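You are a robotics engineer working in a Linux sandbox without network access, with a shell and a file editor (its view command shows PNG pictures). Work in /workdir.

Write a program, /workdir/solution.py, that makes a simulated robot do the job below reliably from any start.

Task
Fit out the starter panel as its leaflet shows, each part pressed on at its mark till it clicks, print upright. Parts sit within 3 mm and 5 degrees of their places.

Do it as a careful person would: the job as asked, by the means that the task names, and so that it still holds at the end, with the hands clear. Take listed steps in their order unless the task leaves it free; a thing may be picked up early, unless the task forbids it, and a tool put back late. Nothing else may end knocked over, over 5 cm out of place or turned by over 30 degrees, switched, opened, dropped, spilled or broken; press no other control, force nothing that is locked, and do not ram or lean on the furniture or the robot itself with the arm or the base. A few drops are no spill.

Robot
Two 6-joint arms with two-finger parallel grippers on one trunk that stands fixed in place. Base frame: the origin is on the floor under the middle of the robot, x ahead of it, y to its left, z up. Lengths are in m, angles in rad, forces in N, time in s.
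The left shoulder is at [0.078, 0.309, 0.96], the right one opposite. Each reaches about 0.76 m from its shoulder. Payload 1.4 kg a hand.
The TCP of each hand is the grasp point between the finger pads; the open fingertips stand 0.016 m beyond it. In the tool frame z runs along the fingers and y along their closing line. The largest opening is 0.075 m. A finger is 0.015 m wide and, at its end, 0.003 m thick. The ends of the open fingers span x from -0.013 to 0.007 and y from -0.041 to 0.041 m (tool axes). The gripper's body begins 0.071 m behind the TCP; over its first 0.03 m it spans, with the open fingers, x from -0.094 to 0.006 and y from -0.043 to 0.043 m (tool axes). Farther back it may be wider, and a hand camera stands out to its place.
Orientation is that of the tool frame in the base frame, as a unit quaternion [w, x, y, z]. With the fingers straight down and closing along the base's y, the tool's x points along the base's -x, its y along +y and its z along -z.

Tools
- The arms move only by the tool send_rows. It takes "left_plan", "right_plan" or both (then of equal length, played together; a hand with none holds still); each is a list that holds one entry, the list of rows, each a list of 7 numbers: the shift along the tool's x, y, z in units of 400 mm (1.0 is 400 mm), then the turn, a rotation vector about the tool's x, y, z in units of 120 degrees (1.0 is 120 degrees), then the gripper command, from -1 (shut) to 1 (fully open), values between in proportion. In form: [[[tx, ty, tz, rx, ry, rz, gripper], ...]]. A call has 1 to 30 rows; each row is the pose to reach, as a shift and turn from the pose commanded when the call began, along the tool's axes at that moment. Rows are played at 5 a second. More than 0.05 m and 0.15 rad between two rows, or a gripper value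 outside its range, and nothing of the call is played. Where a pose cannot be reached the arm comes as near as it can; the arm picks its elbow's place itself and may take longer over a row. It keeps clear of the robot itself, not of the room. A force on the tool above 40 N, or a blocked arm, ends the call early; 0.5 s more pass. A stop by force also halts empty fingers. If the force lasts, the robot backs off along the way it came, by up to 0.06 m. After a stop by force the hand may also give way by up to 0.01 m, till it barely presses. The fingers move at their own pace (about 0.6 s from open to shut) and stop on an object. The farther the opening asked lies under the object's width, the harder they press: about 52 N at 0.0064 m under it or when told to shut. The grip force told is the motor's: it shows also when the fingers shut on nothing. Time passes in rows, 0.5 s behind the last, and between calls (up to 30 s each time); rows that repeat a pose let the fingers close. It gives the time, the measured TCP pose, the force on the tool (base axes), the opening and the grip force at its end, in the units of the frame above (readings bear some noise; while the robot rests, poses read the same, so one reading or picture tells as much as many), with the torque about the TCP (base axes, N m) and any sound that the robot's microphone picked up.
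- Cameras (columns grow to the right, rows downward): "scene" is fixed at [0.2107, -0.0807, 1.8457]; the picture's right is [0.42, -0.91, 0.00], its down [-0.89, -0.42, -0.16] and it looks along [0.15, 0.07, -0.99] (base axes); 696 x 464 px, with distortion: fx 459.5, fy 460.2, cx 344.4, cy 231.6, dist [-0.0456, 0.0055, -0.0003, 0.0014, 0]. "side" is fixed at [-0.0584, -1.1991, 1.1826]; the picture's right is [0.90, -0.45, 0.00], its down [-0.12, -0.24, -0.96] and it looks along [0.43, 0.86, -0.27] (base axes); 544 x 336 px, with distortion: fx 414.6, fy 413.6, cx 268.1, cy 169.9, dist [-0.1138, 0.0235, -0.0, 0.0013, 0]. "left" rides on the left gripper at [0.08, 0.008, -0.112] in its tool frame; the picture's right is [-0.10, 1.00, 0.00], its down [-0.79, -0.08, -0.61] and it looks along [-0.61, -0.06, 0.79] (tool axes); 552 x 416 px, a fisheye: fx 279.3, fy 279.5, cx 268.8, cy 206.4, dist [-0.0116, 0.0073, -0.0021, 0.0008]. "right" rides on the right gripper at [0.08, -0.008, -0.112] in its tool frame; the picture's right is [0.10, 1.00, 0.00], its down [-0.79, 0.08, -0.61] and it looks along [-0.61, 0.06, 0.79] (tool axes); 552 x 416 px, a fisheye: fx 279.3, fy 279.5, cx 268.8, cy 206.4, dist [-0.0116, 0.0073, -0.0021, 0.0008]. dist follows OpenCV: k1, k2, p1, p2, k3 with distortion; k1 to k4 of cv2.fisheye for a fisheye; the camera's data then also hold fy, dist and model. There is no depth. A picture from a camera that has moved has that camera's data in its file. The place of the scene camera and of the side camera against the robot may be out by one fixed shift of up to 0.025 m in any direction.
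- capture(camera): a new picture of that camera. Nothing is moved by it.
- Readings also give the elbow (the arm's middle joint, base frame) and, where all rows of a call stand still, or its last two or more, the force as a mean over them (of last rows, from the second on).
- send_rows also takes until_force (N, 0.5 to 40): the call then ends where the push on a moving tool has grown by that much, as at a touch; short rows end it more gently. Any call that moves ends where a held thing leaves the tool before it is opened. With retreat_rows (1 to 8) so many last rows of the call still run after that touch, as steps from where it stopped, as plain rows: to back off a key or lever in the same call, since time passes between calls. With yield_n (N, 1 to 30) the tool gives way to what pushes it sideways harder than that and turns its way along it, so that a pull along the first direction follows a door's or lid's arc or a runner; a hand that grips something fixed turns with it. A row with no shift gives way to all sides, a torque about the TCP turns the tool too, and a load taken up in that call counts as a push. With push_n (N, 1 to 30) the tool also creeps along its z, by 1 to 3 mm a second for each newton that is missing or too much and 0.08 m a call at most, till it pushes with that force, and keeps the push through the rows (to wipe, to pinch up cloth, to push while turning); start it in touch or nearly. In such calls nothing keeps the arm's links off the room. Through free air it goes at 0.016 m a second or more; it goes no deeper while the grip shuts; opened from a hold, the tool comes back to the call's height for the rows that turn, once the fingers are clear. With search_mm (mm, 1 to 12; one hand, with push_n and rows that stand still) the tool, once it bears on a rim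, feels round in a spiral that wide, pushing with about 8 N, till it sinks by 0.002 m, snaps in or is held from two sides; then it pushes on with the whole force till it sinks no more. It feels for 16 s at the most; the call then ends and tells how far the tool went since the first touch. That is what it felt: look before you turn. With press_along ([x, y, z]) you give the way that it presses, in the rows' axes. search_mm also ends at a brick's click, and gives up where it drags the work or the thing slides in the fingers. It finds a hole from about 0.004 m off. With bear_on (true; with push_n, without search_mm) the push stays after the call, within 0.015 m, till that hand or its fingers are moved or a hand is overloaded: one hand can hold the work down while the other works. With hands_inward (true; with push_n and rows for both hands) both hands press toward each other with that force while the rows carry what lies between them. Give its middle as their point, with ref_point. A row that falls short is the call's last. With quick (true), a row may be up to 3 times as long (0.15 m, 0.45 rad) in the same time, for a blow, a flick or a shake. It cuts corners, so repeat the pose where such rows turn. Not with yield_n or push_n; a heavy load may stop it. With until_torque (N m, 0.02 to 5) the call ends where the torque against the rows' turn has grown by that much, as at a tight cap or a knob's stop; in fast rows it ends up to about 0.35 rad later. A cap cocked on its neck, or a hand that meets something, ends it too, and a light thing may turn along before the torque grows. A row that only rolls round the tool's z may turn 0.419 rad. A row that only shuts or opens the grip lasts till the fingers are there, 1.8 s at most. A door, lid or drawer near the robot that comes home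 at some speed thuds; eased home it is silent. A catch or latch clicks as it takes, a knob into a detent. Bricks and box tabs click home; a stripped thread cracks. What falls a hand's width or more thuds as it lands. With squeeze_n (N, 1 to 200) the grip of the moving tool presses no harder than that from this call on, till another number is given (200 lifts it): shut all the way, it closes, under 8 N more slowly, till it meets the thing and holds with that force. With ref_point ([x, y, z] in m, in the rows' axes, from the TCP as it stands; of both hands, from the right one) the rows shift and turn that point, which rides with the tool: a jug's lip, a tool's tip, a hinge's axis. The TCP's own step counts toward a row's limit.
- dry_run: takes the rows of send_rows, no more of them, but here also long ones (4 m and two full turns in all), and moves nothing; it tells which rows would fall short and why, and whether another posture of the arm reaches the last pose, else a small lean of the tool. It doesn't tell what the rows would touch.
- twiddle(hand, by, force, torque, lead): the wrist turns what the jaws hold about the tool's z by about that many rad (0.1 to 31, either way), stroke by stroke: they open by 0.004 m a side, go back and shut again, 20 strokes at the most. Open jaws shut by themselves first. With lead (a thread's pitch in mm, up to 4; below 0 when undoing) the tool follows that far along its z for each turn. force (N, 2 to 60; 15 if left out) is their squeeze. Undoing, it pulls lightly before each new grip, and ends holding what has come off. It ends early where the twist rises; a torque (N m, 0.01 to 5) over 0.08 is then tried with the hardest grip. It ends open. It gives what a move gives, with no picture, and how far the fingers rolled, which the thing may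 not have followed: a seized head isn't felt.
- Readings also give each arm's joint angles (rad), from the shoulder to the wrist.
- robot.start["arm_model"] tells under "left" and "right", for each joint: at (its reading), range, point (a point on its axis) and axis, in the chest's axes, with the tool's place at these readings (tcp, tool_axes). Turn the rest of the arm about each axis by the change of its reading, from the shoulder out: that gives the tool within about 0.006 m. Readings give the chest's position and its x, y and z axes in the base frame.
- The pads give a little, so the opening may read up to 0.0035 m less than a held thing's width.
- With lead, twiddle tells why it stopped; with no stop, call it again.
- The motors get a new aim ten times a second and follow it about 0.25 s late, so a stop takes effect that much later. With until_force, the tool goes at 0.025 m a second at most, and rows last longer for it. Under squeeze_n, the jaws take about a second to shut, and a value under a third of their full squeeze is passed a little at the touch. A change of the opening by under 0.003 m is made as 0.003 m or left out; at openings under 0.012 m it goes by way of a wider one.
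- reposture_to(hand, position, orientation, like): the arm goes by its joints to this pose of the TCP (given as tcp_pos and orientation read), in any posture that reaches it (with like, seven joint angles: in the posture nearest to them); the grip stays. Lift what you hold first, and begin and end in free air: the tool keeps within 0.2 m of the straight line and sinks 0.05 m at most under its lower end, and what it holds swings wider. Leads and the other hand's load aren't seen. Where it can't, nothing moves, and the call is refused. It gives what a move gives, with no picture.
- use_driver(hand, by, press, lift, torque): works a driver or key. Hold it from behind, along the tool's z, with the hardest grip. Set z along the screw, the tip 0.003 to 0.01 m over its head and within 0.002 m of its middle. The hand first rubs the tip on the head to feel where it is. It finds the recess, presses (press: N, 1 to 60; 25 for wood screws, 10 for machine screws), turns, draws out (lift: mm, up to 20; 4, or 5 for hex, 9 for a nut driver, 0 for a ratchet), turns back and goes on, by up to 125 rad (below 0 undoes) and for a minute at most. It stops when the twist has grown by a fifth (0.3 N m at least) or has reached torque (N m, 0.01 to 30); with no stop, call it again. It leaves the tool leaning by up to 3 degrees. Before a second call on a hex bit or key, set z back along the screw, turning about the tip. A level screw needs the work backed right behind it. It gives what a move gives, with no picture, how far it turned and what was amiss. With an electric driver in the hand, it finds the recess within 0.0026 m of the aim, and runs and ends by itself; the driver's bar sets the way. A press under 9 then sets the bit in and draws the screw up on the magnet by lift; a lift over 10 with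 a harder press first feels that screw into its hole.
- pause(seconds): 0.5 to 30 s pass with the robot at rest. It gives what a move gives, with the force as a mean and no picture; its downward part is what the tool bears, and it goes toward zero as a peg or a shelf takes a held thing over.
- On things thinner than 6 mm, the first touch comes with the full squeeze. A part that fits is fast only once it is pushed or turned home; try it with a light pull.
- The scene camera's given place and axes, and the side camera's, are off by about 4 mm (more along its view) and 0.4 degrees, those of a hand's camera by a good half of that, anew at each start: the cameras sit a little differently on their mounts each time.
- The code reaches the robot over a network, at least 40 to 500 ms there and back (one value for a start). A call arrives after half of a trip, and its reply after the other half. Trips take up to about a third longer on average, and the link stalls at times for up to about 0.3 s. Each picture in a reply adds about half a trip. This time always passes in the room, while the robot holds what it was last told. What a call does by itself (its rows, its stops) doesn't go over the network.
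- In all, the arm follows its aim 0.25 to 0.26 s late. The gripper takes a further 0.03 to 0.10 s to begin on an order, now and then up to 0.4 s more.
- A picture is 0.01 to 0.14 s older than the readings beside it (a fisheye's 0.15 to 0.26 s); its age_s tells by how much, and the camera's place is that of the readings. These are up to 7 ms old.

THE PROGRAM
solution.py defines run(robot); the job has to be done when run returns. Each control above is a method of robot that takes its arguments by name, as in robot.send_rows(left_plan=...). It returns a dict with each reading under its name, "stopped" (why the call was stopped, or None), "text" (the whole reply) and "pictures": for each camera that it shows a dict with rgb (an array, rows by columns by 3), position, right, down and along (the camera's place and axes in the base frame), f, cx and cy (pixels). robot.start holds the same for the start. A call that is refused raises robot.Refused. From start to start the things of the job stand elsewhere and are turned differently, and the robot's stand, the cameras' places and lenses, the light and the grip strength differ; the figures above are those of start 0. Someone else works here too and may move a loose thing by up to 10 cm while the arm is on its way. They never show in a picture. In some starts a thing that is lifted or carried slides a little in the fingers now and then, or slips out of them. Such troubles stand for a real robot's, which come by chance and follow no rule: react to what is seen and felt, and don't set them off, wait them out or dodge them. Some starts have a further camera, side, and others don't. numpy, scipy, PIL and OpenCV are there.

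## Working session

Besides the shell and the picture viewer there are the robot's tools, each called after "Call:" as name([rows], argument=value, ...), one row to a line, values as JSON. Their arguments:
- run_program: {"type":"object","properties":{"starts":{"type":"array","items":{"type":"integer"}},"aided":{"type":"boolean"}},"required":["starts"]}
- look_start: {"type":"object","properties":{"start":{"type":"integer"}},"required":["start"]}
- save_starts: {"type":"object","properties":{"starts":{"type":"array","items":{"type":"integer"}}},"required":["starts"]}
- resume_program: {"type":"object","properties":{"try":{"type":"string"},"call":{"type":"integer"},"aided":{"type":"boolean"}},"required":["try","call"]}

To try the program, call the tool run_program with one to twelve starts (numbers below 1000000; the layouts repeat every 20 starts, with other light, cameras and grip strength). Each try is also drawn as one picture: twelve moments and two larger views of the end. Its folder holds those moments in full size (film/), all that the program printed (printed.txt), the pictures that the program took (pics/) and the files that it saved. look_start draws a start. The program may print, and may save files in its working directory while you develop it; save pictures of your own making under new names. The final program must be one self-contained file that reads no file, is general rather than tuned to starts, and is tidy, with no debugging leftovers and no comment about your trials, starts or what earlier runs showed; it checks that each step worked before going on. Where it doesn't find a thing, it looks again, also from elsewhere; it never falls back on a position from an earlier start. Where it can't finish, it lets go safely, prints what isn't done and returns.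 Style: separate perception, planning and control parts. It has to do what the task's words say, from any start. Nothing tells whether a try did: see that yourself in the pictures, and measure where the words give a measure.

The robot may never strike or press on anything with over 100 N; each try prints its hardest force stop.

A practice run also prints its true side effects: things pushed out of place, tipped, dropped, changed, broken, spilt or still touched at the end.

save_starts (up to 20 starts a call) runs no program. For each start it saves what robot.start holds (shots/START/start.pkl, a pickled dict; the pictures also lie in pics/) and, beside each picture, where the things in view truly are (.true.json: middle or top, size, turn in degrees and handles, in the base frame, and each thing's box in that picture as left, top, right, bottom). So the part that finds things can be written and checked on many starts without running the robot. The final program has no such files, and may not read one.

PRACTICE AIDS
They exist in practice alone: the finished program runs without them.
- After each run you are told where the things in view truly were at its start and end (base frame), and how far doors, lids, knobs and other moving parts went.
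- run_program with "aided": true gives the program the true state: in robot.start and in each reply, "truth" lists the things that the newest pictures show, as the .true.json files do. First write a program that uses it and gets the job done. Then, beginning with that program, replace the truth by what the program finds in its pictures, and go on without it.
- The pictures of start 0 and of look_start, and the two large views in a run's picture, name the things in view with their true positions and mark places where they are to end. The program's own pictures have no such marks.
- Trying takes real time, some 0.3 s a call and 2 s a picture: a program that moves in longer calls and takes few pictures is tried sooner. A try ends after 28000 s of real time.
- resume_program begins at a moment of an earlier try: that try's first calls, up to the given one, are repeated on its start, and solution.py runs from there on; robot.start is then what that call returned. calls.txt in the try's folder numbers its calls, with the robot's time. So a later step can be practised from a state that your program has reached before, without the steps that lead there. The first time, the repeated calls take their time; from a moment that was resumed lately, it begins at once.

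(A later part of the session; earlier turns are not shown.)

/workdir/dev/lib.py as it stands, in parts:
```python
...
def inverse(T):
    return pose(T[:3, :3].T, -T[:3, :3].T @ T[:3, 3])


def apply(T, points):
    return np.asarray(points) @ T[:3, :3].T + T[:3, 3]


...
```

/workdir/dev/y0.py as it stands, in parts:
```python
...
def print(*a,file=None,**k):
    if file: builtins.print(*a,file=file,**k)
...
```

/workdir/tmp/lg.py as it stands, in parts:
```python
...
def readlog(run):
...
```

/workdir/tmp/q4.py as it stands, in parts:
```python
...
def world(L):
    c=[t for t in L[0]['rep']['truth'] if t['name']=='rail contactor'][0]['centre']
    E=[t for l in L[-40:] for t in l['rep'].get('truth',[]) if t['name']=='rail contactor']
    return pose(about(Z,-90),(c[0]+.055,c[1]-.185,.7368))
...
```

```bash
cd /workdir/runs && grep -l "pop" */out.txt | while read f; do echo "== $f"; grep -n -B6 -A4 "pop" $f | cut -c1-170 | head -40; done 2>/dev/null | tail -230
```

```text
== 010_start20/out.txt
1681-F 24.0    !! 2326 {'stops so far': '21, the hardest at 43 N'} None
1682-F 28.0    !! 2327 {'stops so far': '21, the hardest at 43 N'} None
1683-F 32.0    !! 2328 {'stops so far': '21, the hardest at 43 N'} None
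1684-    #2329 m0.78 e2.5      load ['0.80'] [ 2.1 -0.1 -1.3  0.2  3.7  0.2]
1685-   pressed 0 [ 1.   0.   5.1  0.3 -4.9 -4.6]
1686-  SETBACK the blue terminal didn't click
1687:   !! 2330 {'heard': 'pop', 'stops so far': '21, the hardest at 43 N'} None
1688-    #2331 m0.84 e0.3      load ['0.80'] [ 0.7  0.1 -1.1 -0.9 -8.2  2.7]
1689-   !! 2332 {'stops so far': '21, the hardest at 43 N'} None
1690-    #2333 m0.69 e3.2      load ['0.84'] [ 2.6  1.1 -0.2 -2.5  3.6  1.8]
1691-   !! 2334 {'stops so far': '21, the hardest at 43 N'} None
--
2050-F 32.0    !! 2644 {'stops so far': '21, the hardest at 43 N'} None
2051-    #2645 m0.67 e3.9      load ['0.33', '0.44', '0.46'] [ 2.2 -0.2  4.6 -1.7  0.7  2.6]
2052-   pressed 0 [ -3.   -2.4 -11.7  -4.9 -33.9   1.6]
2053-   !! 2646 {'stops so far': '21, the hardest at 43 N'} None
2054-21.5    !! 2647 {'stops so far': '21, the hardest at 43 N'} None
2055-19.9    !! 2648 {'stops so far': '21, the hardest at 43 N'} None
2056:19.5    !! 2649 {'heard': 'pop', 'stops so far': '21, the hardest at 43 N'} None
2057-39.7    !! 2650 {'stops so far': '21, the hardest at 43 N'} None
2058-8.4    !! 2651 {'stops so far': '21, the hardest at 43 N'} None
2059-11.2    !! 2652 {'stops so far': '21, the hardest at 43 N'} None
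2060-    #2653 m0.68 e2.7      load ['0.43', '0.48', '0.46'] [-1.4 -0.6 -0.6  3.4 98.5  1.7]
--
2414-2.7    !! 2963 {'stops so far': '22, the hardest at 43 N'} None
2415-1.9    !! 2964 {'stops so far': '22, the hardest at 43 N'} None
2416-    #2965 m0.63 e2.5      load ['0.47', '0.51', '0.55'] [  4.7   0.2  -3.   -3.2 156.6   2.9]
2417-   at [  11.3   -0.7   18.8   -2.3 -155.9   -1.8]
2418-   !! 2966 {'heard': 'snap', 'stops so far': '22, the hardest at 43 N'} None
2419-6.8    !! 2967 {'stops so far': '22, the hardest at 43 N'} None
2420:5.1    !! 2968 {'heard': 'pop', 'stops so far': '22, the hardest at 43 N'} None
2421-3.2    !! 2969 {'stops so far': '22, the hardest at 43 N'} None
2422-3.1    !! 2970 {'stops so far': '22, the hardest at 43 N'} None
2423-3.4    !! 2971 {'stops so far': '22, the hardest at 43 N'} None
2424-2.7    !! 2972 {'stops so far': '22, the hardest at 43 N'} None
== 010_start22/out.txt
43-   touch [-0.5  1.7  7.4 15.6 -1.   7.8]
44-F 12.0 F 16.0 F 20.0 F 24.0 F 28.0 F 32.0     #195 m0.83 e0.4      load ['0.72'] [-0.5  0.1 -0.  -3.8 -1.2 -8.4]
45-   pressed 0 [  2.3  -0.2  -0.1  10.7 -23.2   5.8]
46-   !! 196 {'heard': 'snap'} None
47-6.9 6.6 6.0 6.3 5.5 7.0     #203 m0.82 e3.4      load ['0.73'] [  1.7   0.6   1.6   0.4 -24.    7.1]
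48-   at [  0.6  -0.    2.2  -0.6  -0.3 -12.2]
49:7.2 7.8 8.7 8.6 8.6 8.7    !! 210 {'heard': 'pop'} None
50-    #211 m0.79 e3.1      load ['0.76'] [-1.7  0.5  2.2 -0.9  3.5 -1.4]
51-   at [  0.9   0.2   9.1  -1.9  -9.5 -21.3]
52-23.3 22.8 22.0 21.7 21.7 20.9     #219 m0.74 e4.4      load ['0.75'] [-4.  -0.9  0.1 -2.7 30.1 -6.3]
53-   at [-6.2  5.4 31.8  7.  33.6 23.3]
--
1605-   !! 1606 {'stops so far': '14, the hardest at 44 N'} None
1606-40.6    !! 1607 {'stops so far': '14, the hardest at 44 N'} None
1607-39.4    !! 1608 {'stops so far': '14, the hardest at 44 N'} None
1608-39.6    !! 1609 {'stops so far': '14, the hardest at 44 N'} None
1609-38.2    !! 1610 {'stops so far': '14, the hardest at 44 N'} None
1610-37.2    !! 1611 {'stops so far': '14, the hardest at 44 N'} None
1611:37.6    !! 1612 {'heard': 'pop', 'stops so far': '14, the hardest at 44 N'} None
1612-    #1613 m0.63 e4.5      load ['0.80'] [-0.3 -0.7 -3.9  0.6 -2.6 -1.2]
1613-   at [ 15.2  13.2  54.3  46.4 -68.1   1.6]
1614-   !! 1614 {'stops so far': '14, the hardest at 44 N'} None
1615-45.4    !! 1615 {'stops so far': '14, the hardest at 44 N'} None
== 010_start4/out.txt
424-9.3    !! 1024 {'stops so far': '1, the hardest at 42 N'} None
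425-8.0    !! 1025 {'stops so far': '1, the hardest at 42 N'} None
426-8.0    !! 1026 {'stops so far': '1, the hardest at 42 N'} None
427-    #1027 m0.83 e4.2      load ['0.82'] [ 3.7 -1.1  1.7  1.4  3.3  4.5]
428-   at [  5.4  -0.3   1.  -16.8  -7.1  -2.3]
429-   !! 1028 {'stops so far': '1, the hardest at 42 N'} None
430:9.5    !! 1029 {'heard': 'pop', 'stops so far': '1, the hardest at 42 N'} None
431-14.1    !! 1030 {'stops so far': '1, the hardest at 42 N'} None
432-10.1    !! 1031 {'stops so far': '1, the hardest at 42 N'} None
433-9.7    !! 1032 {'stops so far': '1, the hardest at 42 N'} None
434-8.8    !! 1033 {'stops so far': '1, the hardest at 42 N'} None
--
2286-F 32.0    !! 2590 {'stops so far': '7, the hardest at 76 N'} None
2287-    #2591 m0.79 e3.3      load ['0.72'] [ 1.5 -1.2  0.7  0.2 20.5  3.3]
2288-   pressed 0 [  3.8  -2.   -0.5 -20.  -23.9  -3.1]
2289-   !! 2592 {'stops so far': '7, the hardest at 76 N'} None
2290-8.9    !! 2593 {'stops so far': '7, the hardest at 76 N'} None
2291-8.7    !! 2594 {'stops so far': '7, the hardest at 76 N'} None
2292:6.6    !! 2595 {'heard': 'pop', 'stops so far': '7, the hardest at 76 N'} None
2293-2.5    !! 2596 {'stops so far': '7, the hardest at 76 N'} None
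2294-24.5    !! 2597 {'stops so far': '7, the hardest at 76 N'} None
2295-14.1    !! 2598 {'stops so far': '7, the hardest at 76 N'} None
2296-    #2599 m0.80 e1.3      load ['0.71'] [ 0.4 -1.2 -0.5  2.7 -0.5 -0.3]
== 013_start37/out.txt
333-   F20 [ 0.6 -0.1  3.9 -6.5 -2.6 14.9]
334-    #668 m0.85 e1.9      load ['0.80'] [-0.  -0.   0.  -0.6 -1.1  1. ] chi 1
335-   F25 [ 0.5 -0.1  3.9 -6.6 -2.2 14.4]
336-    #670 m0.84 e1.4      load ['0.79'] [-0.  -0.   0.  -0.3 -0.7  0.4] chi 0
337-   F30 [ 0.5 -0.1  3.8 -6.5 -2.2 14.1]
338-f14.1 14.3 14.3 14.2 14.2   SETBACK something is in the way of the right hand
339:   !! 676 {'heard': 'pop'} None
340-f9.9     #677 m0.86 e1.2      load ['0.83'] [ 0.  -0.  -0.   3.2  1.5 -0.8] chi 4
341-f1.2 f1.7 1.8     #680 m0.60 e1.7      load ['0.82'] [-0.1  0.1  0.1  0.4  1.3 -0.1] chi 1
342-   at [ 1.2  0.4  1.6  1.9 -1.3 -1.8] 2.1
343-f0.7     #686 m0.60 e0.9      confirm overload relay 0.75 moved 1.2 1.4
== 014_start44/out.txt
633-f1.3 1.3    gap 26.1 of 26.6
634-f1.3     #1309 m0.99 e1.4      load ['0.87', '0.87', '0.88'] [-0.9 -0.  -0.6 -0.7 10.7  0.8]
635-   then True 3.9 [41.8 72.  24.2] z [-0.4 -0.  -0.9]
636-f8.6     #1311 m0.88 e0.8      load ['0.84', '0.86', '0.90'] [ -0.1   0.   -0.   -1.3 -15.2   1.7]
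637-      confirm relay socket 0.70 moved 0.9 0.4
638-   goal [   -0.4    -0.2     0.     -0.     -0.  -3128.2] leeway inf
639:   !! 1314 {'heard': 'pop'} None
640-f80.4 87.0 89.8 91.9 91.8   SETBACK something is in the way of the right hand
641-f3.4     #1321 m0.79 e0.8      load ['0.82', '0.96', '0.96'] [  1.3   0.   -2.    0.  -33.5  -0.8]
642-f2.4 f2.0 2.0     #1324 m0.75 e1.9   at [ 3.3 -1.4 -0.3 -1.8  4.7 -6.3] 3.6
643-3.5 0.9     #1326 m0.74 e0.4   at [ 0.4 -0.9 -0.2  3.1  9.5  4.4] 1.1
== 015_start45/out.txt
151-   F18 [-2.2  0.1  3.7 -8.4  3.8  3. ]
152-   F25 [-5.   0.4  2.4 -5.9 12.7  8.7]
153-    #399 m0.76 e2.9   stuck [ -1.8  -0.2   1.6 -10.9   3.9   2.7] bias -5.0
154-f41.5     #401 m0.27 e0.0      load ['0.71', '0.72', '0.72'] [ 0.2 -0.  -0.3 -0.1 -4.   0.9]
155-   goal [-0.3  0.   0.   0.   0.   0. ] leeway 45.9
156-f22.4 28.0 27.7 27.1 26.8   SETBACK something is in the way of the right hand
157:   !! 407 {'heard': 'pop'} None
158-f11.3     #408 m0.22 e0.0      load ['0.74', '0.74', '0.74'] [ 0.1  0.1 -0.2  3.7  8.5  0. ]
159-f1.9 f5.0 5.9 6.0 5.9 5.9 f2.4     #420 m0.28 e0.0      confirm overload relay 0.15 moved 11.5 9.0
160-  SETBACK the overload relay didn't stay as it was set down
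161-STEP 7 overload relay right press cost 4.5 at [209.1 -37.9  40.8] up [-0.2 -0.   1. ] z [ 0.1  0.3 -1. ] pad [ 0.   0.  58.9] y [ 0. -1. -0.] # 420 cpu 60 min 22
== 016_start63/out.txt
352-   goal [-0.3  0.   0.   0.   0.   0. ] leeway 0.8
353-f1.1 1.0     #776 m0.84 e0.9   at [-1.1 -0.9  2.3 -4.7 -0.8 -2.7] 2.7
354-f1.5 0.6     #778 m0.80 e0.5   at [ 0.1 -0.8  1.1 -4.9  2.2 -2.9] 1.3
355-0.7 0.6 0.7 0.5     #782 m0.82 e0.4   at [-0.2 -0.2  1.1 -4.5  2.1 -3.7] 1.0
356-0.3     #783 m0.82 e0.4   at [-0.3 -0.2  1.1 -4.7  1.9 -2.6] 1.0
357-   low [ -0.2  -0.6   5.1 -11.3   6.8  -2.2]
358:   !! 785 {'heard': 'pop'} None
359-   F12 [  1.3  -0.5   5.4 -14.9  -4.5  -1.5]
360-   F18 [  1.   -0.7   2.4 -15.3  -2.6  -0.5]
361-   !! 788 {'heard': 'snap'} None
362-   F25 [  0.9  -0.9  -2.2 -16.8   2.1  -3.2]
== 026_start61/out.txt
84-   then True 3.0 [ 50.7 -72.    0.4] z [-0.4  0.  -0.9]
85-f1.8     #304 m0.78 e1.7      load ['0.84', '0.84', '0.83'] [-0.1  0.  -0.1  1.6 -3.8 -2.2]
86-f1.0 1.0     #306 m0.78 e1.2   at [ 0.1  0.   0.3 -1.6 -0.7 -7.7] 0.4
87-f0.9 0.4     #308 m0.78 e0.8   at [ 0.1  0.4  1.2 -2.1  0.8 -7.5] 0.7
88-   low [  0.5  -0.4   4.9 -17.8  -2.9  -7.2]
89-   !! 312 {'heard': 'snap'} None
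90:   !! 313 {'heard': 'pop'} None
91-TRIAL (0.016, 1) [  0.8  -0.1   5.2 -17.1  -2.5  -8.6] [ -1.5   0.3   0.2 -17.7   7.1  -6.1] 0
92-f3.1     #315 m0.66 e4.9      load ['0.85', '0.85', '0.85'] [ 0.1  0.  -0.   0.3  4.4  0.2]
93-f1.8 1.9     #317 m0.70 e5.1   at [-1.  -1.7  0.  -0.8  0.7  1.2] 2.0
94-f0.7 0.6     #319 m0.72 e4.6   at [ 0.5  0.6  0.7 -2.7  1.2 -8.7] 0.7
== 026_start70/out.txt
166-0.9 0.8 0.5     #529 m0.70 e6.6   at [-1.2 -0.3 -0.5  0.7 -8.7 -9.1] 1.3
167-1.3 1.4 1.1 0.7 0.6 0.5     #535 m0.74 e5.4   at [-0.3 -0.   0.1 -0.9 -3.5 -3.3] 0.3
168-   low [  0.6  -1.2   4.1 -13.1  -9.2  -3.1]
169-TRIAL (0.016, 0) [  0.6  -0.2   4.3  -9.7 -10.1  -3. ] [  0.4   0.   -0.9 -12.8 -10.1  -3.1] 0
170-   !! 541 {'heard': 'snap'} None
171-f21.5     #542 m0.78 e11.3      load ['0.75', '0.75', '0.75'] [ 0.1 -0.1  0.1 -2.6 -3.7  1.7]
172:   !! 543 {'heard': 'pop'} None
173-f11.1 11.9 0.5     #545 m0.54 e6.8   at [  3.1   0.1   1.3 -12.   17.    7.8] 3.5
174-f0.4 0.3     #547 m0.52 e5.3   at [ 0.5  1.  -0.3  3.1  0.6 -0.7] 1.2
175-0.9 0.8 0.6     #550 m0.53 e4.9   at [ 0.2  1.  -0.3  7.1 -0.3 10.2] 1.2
176-0.9 0.2     #552 m0.55 e5.0   at [-0.2  0.2 -0.3  2.8 -2.6  0.3] 0.5
--
181-5.7 0.8 0.5     #564 m0.58 e4.6   at [ 0.7  0.3 -1.2  2.2  0.6 -9.7] 1.2
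182-0.9 0.9 0.6     #567 m0.60 e4.4   at [ 0.5 -0.1 -1.2  3.2  1.1 -0.1] 0.7
183-   low [ 1.6 -0.6  4.  -5.6 -4.7 -0.3]
184-TRIAL (0.01, 1) [ 1.8  0.5  3.9 -1.2 -6.6 -0.4] [ 1.5  1.1 -1.3 -1.1 -6.1 -0.7] 0
185-   !! 573 {'heard': 'snap'} None
186-f19.8     #574 m0.56 e7.3      load ['0.80', '0.79', '0.79'] [ 0.  -0.   0.  -3.6  0.4  3.4]
187:   !! 575 {'heard': 'pop'} None
188-f6.7 7.3 1.6     #577 m0.75 e11.9   at [-10.1  -0.1   7.2 -17.8  -1.2   7. ] 12.4
189-f1.6 1.5 1.2 0.5     #581 m0.56 e5.8   at [12.7  0.3 -1.   3.  -3.1  2.7] 12.6
190-f1.2 1.0 0.2     #584 m0.80 e10.3   at [-11.4   0.5  -0.2   2.3  -2.5 -10.4] 11.5
191-f1.5 0.7 0.6     #587 m0.56 e6.1   at [11.7 -0.5 -1.1 -2.7  0.4 -4.6] 11.6
== 026_start83/out.txt
257-f0.7 0.8     #706 m0.76 e1.4   at [ 0.3  0.6  2.1  4.9  0.7 -1.2] 2.2
258-f2.6 1.0 1.0 0.6 0.3     #711 m0.76 e0.3   at [-0.4 -0.8 -0.5 -5.7  2.1  5.4] 0.7
259-   low [ -0.2  -0.8   5.9 -11.1   1.9   5.5]
260-TRIAL (0.005, 0) [ 0.3 -0.3  7.  -9.9  0.5  5.1] [  1.   -0.1   3.  -11.6  -1.9   4.6] 0
261-f19.2     #718 m0.77 e2.5      load ['0.81', '0.81', '0.81'] [-0.  -0.   0.   0.4 -1.2  4.9]
262-f11.9 12.2 12.4 11.8 11.8   SETBACK something is in the way of the left hand
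263:   !! 725 {'heard': 'pop'} None
264-f2.2     #726 m0.74 e0.5      load ['0.77', '0.77', '0.77'] [ 0.1  0.  -0.1 -0.4 -0.5 -4.4]
265-f4.0 f2.2 2.3     #731 m0.95 e2.0   at [ 2.   2.8  1.2  1.2 -3.6 -3.6] 3.7
266-4.4 0.7     #733 m0.94 e0.3   at [ -0.4  -1.4  -0.5 -13.5 -12.   -1.3] 1.7
267-f1.7     #739 m0.88 e0.5      confirm narrow breaker 0.77 moved 1.6 2.0
```

```bash
cd /workdir/tmp && cat lg.py; cat > x1.py <<'E'
from lg import *
import os,collections
C=collections.Counter()
for r in sorted(os.listdir('../runs')):
    if r[:3] in ('026','025'):
        L=readlog(r)
        for l in L:
            if l['rep'].get('heard'): C[l['kind'],l['rep']['heard']]+=1
            if l['kind']=='capture': C['keys',tuple(sorted(k for k in l['rep'] if 'left' not in k and 'right' not in k))]+=1
print(C)
E
python x1.py; python q4.py 026_start83 711,726
```

```text
from sv import *
def readlog(run):
    import glob
    L=[]
    for name in sorted(glob.glob(f'/workdir/runs/{run}/log*.pkl')):
        with open(name,'rb') as f:
            while True:
                try: L.append(pickle.load(f))
                except (EOFError,pickle.UnpicklingError): break
    return L
def view(l):
    p=dict(l['rep']['pictures']); p['rgb']=cv2.imdecode(p['rgb'],1); v=View(p,l['T']); v.block_hand(l['tool'],l['gap']); v.l=l
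    v.cast=colour_cast(v,[PANEL,BOARD,TABLE]+parts(l)); return v
def parts(l):
    P=[]
    for k,T,s,f in l['parts']:
        p=Part(KIND[k],T); p.step=min(STEPS,key=lambda st:np.linalg.norm(st.seat[:3,3]-T[:3,3])) if s else None; p.facing=f; P.append(p)
    return P
def scene(l):
    S=Scene(); S.parts=parts(l); S.leaflet=None if l['leaflet'] is None else Body(LEAFLET,l['leaflet']); return S
def cals(l):
    C={}
    for h,(v,b,m) in l['cal'].items():
        c=Calibration(Kinematics(h),b,m); c.values=v; C[h]=c
    return C
def img(l): return cv2.imdecode(l['rep']['pictures']['rgb'],1)
Counter({('keys', ('pictures', 'stopped', 'taken', 'truth')): 3586, ('send_rows', 'snap'): 79, ('send_rows', 'pop'): 4})
711   seen [ -0.1   0.5   8.9] true [ -0.0   1.0   8.9] -90.0 0 
712 n read [ -1.1  -0.4   6.0] true [ -0.0  -0.0   6.9] -90.0 0 ask 0 Fz 2  
713   read [ -0.3  -1.0   7.1] true [ -0.0  -0.0   6.9] -90.0 0 ask 0 Fz -1  
714   read [ -0.1   0.1   7.2] true [ -0.0  -0.0   6.9] -90.0 0 ask 0 Fz -1  
715 n read [  1.1   0.2   3.0] true [ -0.0  -0.0   3.9] -90.0 1 ask -11 Fz 11  
716 n read [ -1.0  -0.2   3.3] true [ -0.0  -0.0   3.9] -90.0 1 ask 0 Fz 1  
717 f read [  0.1  -0.9   6.5] true [  1.0  -0.0   3.9] -90.0 1 ask 0 Fz -11  
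718   seen [ -0.2  -0.0   4.0] true [  1.0  -0.0   3.9] -90.0 1 
719 f read [ -1.9   1.4   3.3] true [  1.0  -0.0   3.9] -90.0 1 ask 0 Fz -7  
720 n read [ -1.8   1.0   3.4] true [  1.0  -0.0   3.9] -90.0 1 ask 0 Fz -8  
721 n read [ -1.2   0.3   3.8] true [  1.0  -0.0   3.9] -90.0 1 ask 0 Fz -9  
722 n read [ -1.2   0.3   3.8] true [  1.0  -0.0   3.9] -90.0 1 ask 0 Fz -9  
723   read [ -2.1   1.1   1.5] true [  1.0  -0.0   3.9] -90.0 1 ask 0 Fz -3  
724   read [ -2.1   1.1   1.5] true [  1.0  -0.0   3.9] -90.0 1 ask 0 Fz -3  
725 f read [ -2.6   2.2  53.4] true [ -0.0   1.0  54.9] -90.0 1 ask 0 Fz -4 pop 
726   seen [ -0.6   0.6  55.3] true [ -0.0   1.0  54.9] -90.0 1 
```

```bash
cd /workdir/tmp && cat > x2.py <<'E'
from lg import *
import q4
L=readlog('026_start83'); W=q4.world(L)
for n in (535,540,544,545,546,547,548,549,550,556):
    l=L[n]; print(n,l['kind'],l['rep'].get('left_wrist_force'),l['rep'].get('right_wrist_force'))
    for t in l['rep'].get('truth',[]):
        p=apply(inverse(W),t['centre'])*1000 if 'centre' in t else None
        if p is not None and abs(p[0])<100 and abs(p[1])<100: print('     ',t['name'],p,t.get('yaw'),t.get('tilt'),end='')
    print()
E
python x2.py; grep -n -B12 -A6 "#54[2-5] " ../runs/026_start83/out.txt | cut -c1-200; cat fin2.py
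```

```text
535 send_rows [0.0, 0.7, 1.0] [0.9, -0.6, -1.5]
      end stop [ 76.0 -72.0  16.2] -89.0 0      overload relay [-15.0 -72.0  36.2] -90.0 0      grey terminal [ 38.0 -72.0  21.2] -90.0 1      blue terminal [ 55.0 -73.0  28.2] -90.0 4      end stop [ 62.0  72.0  16.2] -89.0 1
540 send_rows [0.8, -0.7, 0.1] [-1.6, 0.9, -4.5]
      end stop [ 76.0 -72.0  16.2] -89.0 0      overload relay [-15.0 -72.0  36.2] -90.0 0      grey terminal [ 38.0 -72.0  21.2] -90.0 1      blue terminal [ 65.0 -72.0  72.2] -90.0 3      end stop [ 62.0  72.0  16.2] -89.0 1
544 send_rows [-0.3, -0.3, 0.4] [0.3, -0.4, -1.2]
      end stop [ 76.0 -72.0  16.2] -89.0 0      overload relay [-15.0 -72.0  36.2] -90.0 0      grey terminal [ 38.0 -72.0  21.2] -90.0 1      blue terminal [ 60.0 -70.0  38.2] -90.0 3      end stop [ 62.0  72.0  16.2] -89.0 1
545 capture None None
      end stop [ 76.0 -72.0  16.2] -89.0 0      overload relay [-15.0 -72.0  36.2] -90.0 0      grey terminal [ 38.0 -72.0  21.2] -90.0 1      blue terminal [ 60.0 -70.0  37.2] -90.0 3      end stop [ 62.0  72.0  16.2] -89.0 1
546 send_rows [0.5, 0.3, -0.5] [3.1, 8.1, -3.6]
      end stop [ 80.0 -72.0  17.2] -88.0 18      overload relay [-15.0 -72.0  36.2] -90.0 0      grey terminal [ 38.0 -72.0  21.2] -90.0 1      blue terminal [ 72.0 -70.0  41.2] -88.0 6      end stop [ 62.0  72.0  16.2] -89.0 1
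547 send_rows [1.1, -0.3, -0.7] [2.4, 6.5, -0.6]
      end stop [ 81.0 -72.0  17.2] -88.0 20      overload relay [-15.0 -72.0  36.2] -90.0 0      grey terminal [ 38.0 -72.0  21.2] -90.0 1      blue terminal [ 73.0 -70.0  41.2] -88.0 7      end stop [ 62.0  72.0  16.2] -89.0 1
548 send_rows [0.0, -1.1, 0.2] [-5.2, 1.4, 2.9]
      end stop [ 82.0 -71.0  17.2] -88.0 26      overload relay [-15.0 -72.0  36.2] -90.0 0      grey terminal [ 38.0 -72.0  21.2] -90.0 1      blue terminal [ 76.0 -69.0  42.2] -88.0 7      end stop [ 62.0  72.0  16.2] -89.0 1
549 send_rows [0.1, -0.1, 0.7] [-4.7, 0.1, 2.6]
      end stop [ 82.0 -71.0  17.2] -88.0 26      overload relay [-15.0 -72.0  36.2] -90.0 0      grey terminal [ 38.0 -72.0  21.2] -90.0 1      blue terminal [ 76.0 -69.0  42.2] -88.0 7      end stop [ 62.0  72.0  16.2] -89.0 1
550 reposture_to [0.7, -0.2, -0.2] [-0.8, 1.1, 0.3]
      end stop [ 82.0 -71.0  17.2] -88.0 26      overload relay [-15.0 -72.0  36.2] -90.0 0      grey terminal [ 38.0 -72.0  21.2] -90.0 1      blue terminal [ 76.0 -69.0  42.2] -88.0 7      end stop [ 62.0  72.0  16.2] -89.0 1
556 capture None None
      end stop [ 82.0 -71.0  17.2] -88.0 24      overload relay [-15.0 -72.0  36.2] -90.0 0      grey terminal [ 38.0 -72.0  21.2] -90.0 1      end stop [ 62.0  72.0  16.2] -89.0 1
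184-0.9 0.7 0.5     #508 m0.60 e0.4   at [ 0.4 -0.4 -0.5 -0.2  5.2 -1.9] 0.4
185-   low [ 1.5 -1.   5.  -7.2 -1.  -1.9]
186-TRIAL (0.005, 0) [ 0.8  0.4  5.8 -0.9  1.7 -2.1] [ 2.   0.6  0.6  0.2 -5.  -1.6] 0
187-f1.8     #515 m0.61 e0.4      load ['0.77', '0.77', '0.82'] [-0.3  0.1 -0.  -0.2  4.8 -0.1]
188-f1.8 1.9     #517 m0.59 e0.6   at [-1.5 -0.8  1.8 -2.4  1.5  0.4] 2.5
189-f1.5 1.7 1.7 1.1 1.0 1.1 0.8     #524 m0.60 e0.4   at [ 1.2 -0.4 -0.5  2.9 -1.8 -0.1] 1.1
190-1.1 1.2 0.6 0.6 0.6     #529 m0.62 e0.3   at [ 0.6 -0.4  0.1 -4.7  1.1 -9. ] 0.8
191-0.8 0.8 0.8 0.8     #533 m0.61 e0.4   at [ 0.5 -0.3  0.1 -4.7  1.2 -9.2] 0.7
192-   low [  1.6  -1.1   5.4 -12.3  -5.   -8.9]
193-TRIAL (0.01, 1) [  1.5   0.2   5.7  -8.1  -4.4 -11.1] [ 1.   0.5  1.3 -5.6 -3.3 -9.1] 0
194-f1.9 f1.5     #541 m0.64 e0.7      load ['0.78', '0.79', '0.80'] [ 0.3  0.  -0.3 -2.4  3.1  2.4]
195-   goal [-0.9  0.   0.   0.   0.   0. ] leeway -33.7
196:f3.1 3.1 2.7 2.1     #545 m0.60 e0.3   at [ 0.6  1.9  1.7  5.2 -6.  -7.3] 2.7
197-f19.3 14.6 13.3 10.8 10.2   SETBACK something is in the way of the right hand
198-f1.3     #553 m0.58 e0.7      load ['0.84', '0.84', '0.85'] [-0.2  0.1  0.  -2.3  1.1  3.2]
199-f3.5 f1.1 1.2     #556 m0.58 e0.8   at [-0.2  1.1  0.7  6.2 -2.4 -1. ] 1.3
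200-f0.9     #562 m0.50 e1.6      confirm blue terminal 0.64 moved 1.7 1.4
201-STEP 11 blue terminal right press cost 24.1 at [270.5 -33.5  12.6] up [-0. -0.  1.] z [-0.7 -0.  -0.7] pad [-5.9  0.  21.1] y [0. 1. 0.] # 562 cpu 192 min 32
202-f2.9     #564 m0.53 e1.6      confirm blue terminal 0.71 moved 0.8 1.1
import sys; sys.path[:0]=['dev','tmp']
from dims3 import *
import base0
np.set_printoptions(suppress=True,linewidth=250,precision=1)
def FK(h,q): p,R=base0.fk(h,q); return pose(R,p)
def mount(c):
    h=c['cam']; T=pose(base0.q2R(c['prev'][h+'_orientation']),c['prev'][h+'_tcp_pos'])
    return inverse(T)@pose(turn(rotvec(np.c_[c['right'],c['down'],c['along']])),c['position'])
for r in('004_start4','004_start13','004_start16','005_start4','005_start6','005_start8'):
    A=caps(r)
    for h in HANDS:
        C=[c for c in A if c['cam']==h and c['gap']>.07 and c['tag']!='ramp']
        if len(C)<5: continue
        M=from_twist(np.mean([to_twist(mount(c)) for c in C],0))
        comp=np.percentile([c['rgb'][130:230].max(2) for c in C[:30]],80,axis=0); v=View(C[0],M)
        def on(uv,x=.006): d=v.rays(uv); return (v.eye+d*((x-v.eye[0])/d[:,:1]))*1000
        if r=='005_start8' and h=='left':
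            print(on(np.array([(268,76),(232,135),(92,278),(83,302),(166,308),(553,50),(604,112),(725,215),(767,298),(660,293),(420,322),(420,378),(285,377),(195,373),(670,352)])/2+(60,140)))
        tips=[]
        for s in(-1,1):
            u,w=v.project(np.array([.004,s*.039,.016])).round().astype(int); w-=130
            win=cv2.resize(comp[w-20:w+20,u-20:u+20],None,fx=4,fy=4); lo,hi=np.percentile(win,[3,70]); dark=win<(lo+hi)/2
            top=np.flatnonzero(dark.any(1))[0]; yy,xx=np.nonzero(dark[:top+16]); tips.append([(xx.mean()+.5)/4-.5+u-20,(yy.mean()+.5)/4-.5+w+110])
        d=v.rays(tips); t=0.078/(d[1,1]/d[1,2]-d[0,1]/d[0,2]); P=v.eye+d/d[:,2:]*t
        print(r,h,len(C),(to_twist(M)*1000).round(1),np.ravel(tips),P.ravel()*1000)
```

```bash
cd /workdir/tmp && grep -n -A42 "STEP 13" ../runs/026_start83/out.txt | cut -c1-200 | grep -v " at \[" | head -60; grep -n "heard" ../runs/026_start83/out.txt; tail -25 ../runs/026_start83/printed.txt; ls ../runs/026_start83
```

```text
76-f1.4     #244 m0.95 e0.3      confirm end stop 0.73 moved 0.5 0.8
77-f0.5 0.6     #246 m0.87 e0.4      confirm end stop 0.69 moved 0.2 0.2
78-f1.8 1.8 1.6    gap 47.4 of 47.8
79-f0.4     #251 m0.91 e0.4      load ['0.75', '0.77', '0.82'] [-0.8  0.1 -0.1  1.7 -2.   0. ]
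80-   then False 32.2 [317.6   4.6  -3. ] z [ 0.2  0.2 -1. ]
82-f0.8     #261 m0.68 e1.2      confirm end stop 0.82 moved 0.8 1.3
84-f1.7     #263 m0.51 e2.1      confirm end stop 0.78 moved 1.3 0.5
85-f1.2 1.3     #265 m0.48 e0.8      confirm end stop 0.76 moved 0.5 0.2
86-f2.4 2.5 1.4    gap 25.2 of 25.9
87-f1.0     #270 m0.50 e1.2      load ['0.85', '0.85', '0.87'] [-0.5  0.2 -0.2 -0.6 -0.4  6.3]
88-   then False 23.5 [327.2  31.   16.1] z [-0.7 -0.1 -0.7]
90-f1.7     #280 m0.77 e0.8      confirm end stop 0.75 moved 1.2 1.8
92-f1.2     #283 m0.62 e0.8      confirm end stop 0.71 moved 2.0 0.8
93-f1.0 1.0     #285 m0.60 e0.5      confirm end stop 0.70 moved 0.5 0.7
94-f0.7 0.7    gap 9.2 of 9.5
95-f1.4     #289 m0.59 e1.0      load ['0.79', '0.78', '0.92'] [-0.6  0.2 -0.3 -7.7  0.4 -2.9]
96-   then False 15.8 [330.   15.   -7.8] z [-0.7  0.2 -0.7]
98-f2.4     #299 m0.69 e0.6      confirm end stop 0.83 moved 1.6 1.3
100-f3.5     #302 m0.78 e0.8      confirm end stop 0.63 moved 2.1 0.7
101-f1.8 1.9     #304 m0.77 e0.8      confirm end stop 0.62 moved 0.5 0.6
102-f1.2 1.2    gap 47.0 of 47.8
103-f1.5     #308 m0.78 e0.4      load ['0.76', '0.76', '0.77'] [-0.3  0.4 -0.3 -6.  -4.2  4.4]
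104-   then True 8.9 [ 74.6 -72.    0.4] z [-0.6  0.  -0.8]
105-f2.0     #311 m0.59 e1.5      load ['0.68', '0.69', '0.70'] [ 0.5 -0.1 -0.4 -0.3  5.7 -1.5]
108-   low [  2.2  -0.8   4.4 -12.5 -10.1   6.6]
109-   !! 320 {} stopped in row 11 (right hand): the force on the tool passed its limit at 40 N (the readings are from after the stop); the commanded pose is now the measured one
110-  SETBACK the right arm fell short: stopped in row 11 (right hand): the force on the tool passed its limit at 40 N (the readings are from after the stop); the commanded pose is now the measured on
111-f0.5     #324 m0.60 e2.8      load ['0.75', '0.75', '0.80'] [ 0.2 -0.2 -0.3  1.   4.7 -1.8]
114-f0.9     #336 m0.86 e1.1      confirm end stop 0.64 moved 1.8 1.0
116-f2.0     #338 m0.87 e2.4      confirm end stop 0.67 moved 1.7 0.5
117-f0.7 0.7     #340 m0.85 e1.1      confirm end stop 0.58 moved 0.6 0.5
118-f1.4 1.4    gap 47.0 of 47.8
119-f1.1     #344 m0.89 e0.7      load ['0.80', '0.80', '0.77'] [-0.3  0.1 -0.2 -2.4  3.2  4.2]
120-   then True 9.1 [ 74.6 -72.    0.4] z [-0.6  0.  -0.8]
121-f1.9     #347 m0.59 e1.4      load ['0.74', '0.75', '0.80'] [ 0.3 -0.  -0.2 -0.1  3.2 -2.5]
124-   low [ 1.6 -0.2  4.8 -1.3 -6.8 12.4]
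125-TRIAL (0.005, 0) [-1.5  0.6  6.5  2.3  7.7 16.2] [ 1.2 -0.   0.1 -1.4 -6.  16.1] 0
126-f3.0     #360 m0.63 e1.0      load ['0.57', '0.58', '0.67'] [ 0.   0.1 -0.5 -1.5  5.2 -2. ]
129-   low [ 2.  -0.8  4.4 -5.8 -5.3 11.6]
130-   !! 370 {'heard': 'snap'} None
131-TRIAL (0.01, 0) [-2.   0.3  6.6 -1.6 12.1 16.7] [-1.6  0.1  0.1 -2.   7.4 19.6] 1
133-f2.8     #376 m0.91 e0.2      confirm blue terminal 0.75 moved 1.4 0.6
134-f2.2 2.2     #378 m0.93 e0.4      confirm blue terminal 0.76 moved 0.2 0.3
135-f1.6 1.7    gap 49.2 of 49.8
136-f2.3     #382 m0.93 e0.2      load ['0.76', '0.77', '0.78'] [-0.1  0.2  0.3 -1.3  2.  -0.4]
137-   then False 31.7 [309.3  18.7  -1.9] z [-0.1  0.  -1. ]
139-f1.0     #391 m0.98 e1.0      confirm blue terminal 0.78 moved 0.6 1.3
141-f2.0     #394 m0.53 e1.6      confirm blue terminal 0.77 moved 1.3 0.6
142-f1.7 1.8     #396 m0.52 e1.2      confirm blue terminal 0.74 moved 0.3 0.3
143-f1.2 1.3    gap 49.2 of 49.8
144-f1.8     #400 m0.59 e1.5      load ['0.76', '0.76', '0.77'] [-0.2  0.3 -0.2  4.7 -7.1 -9.3]
145-   then False 23.8 [315.  -90.   -7.8] z [-0.7  0.  -0.7]
147-f0.5     #410 m0.70 e0.5      confirm blue terminal 0.73 moved 0.9 0.9
149-f1.9     #413 m0.48 e0.7      confirm blue terminal 0.71 moved 1.9 1.0
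150-f0.5 0.5     #415 m0.44 e0.3      confirm blue terminal 0.72 moved 0.6 0.8
151-f2.5 2.7 1.1    gap 49.2 of 49.8
152-f1.4     #420 m0.58 e0.5      load ['0.67', '0.67', '0.72'] [-0.6  0.3 -0.1 -1.3 -2.   2.4]
153-   then True 16.6 [ 50.7 -72.    0.4] z [-0.7  0.  -0.7]
154-f0.8     #422 m0.62 e1.0      load ['0.67', '0.67', '0.76'] [ 0.3  0.   0.1 -0.4  7.9  1.6]
157-   low [ 2.  -0.5  4.6 -6.2 -8.6 -5.3]
12:   !! 99 {'heard': 'snap'} None
30:   !! 141 {'heard': 'snap'} None
73:   !! 239 {'heard': 'snap'} None
130:   !! 370 {'heard': 'snap'} None
217:   !! 602 {'heard': 'snap'} None
263:   !! 725 {'heard': 'pop'} None
..... cap 774 calls 42 min
calls.txt
film
film.png
log00.pkl
out.txt
pics
printed.txt
solution.py
```

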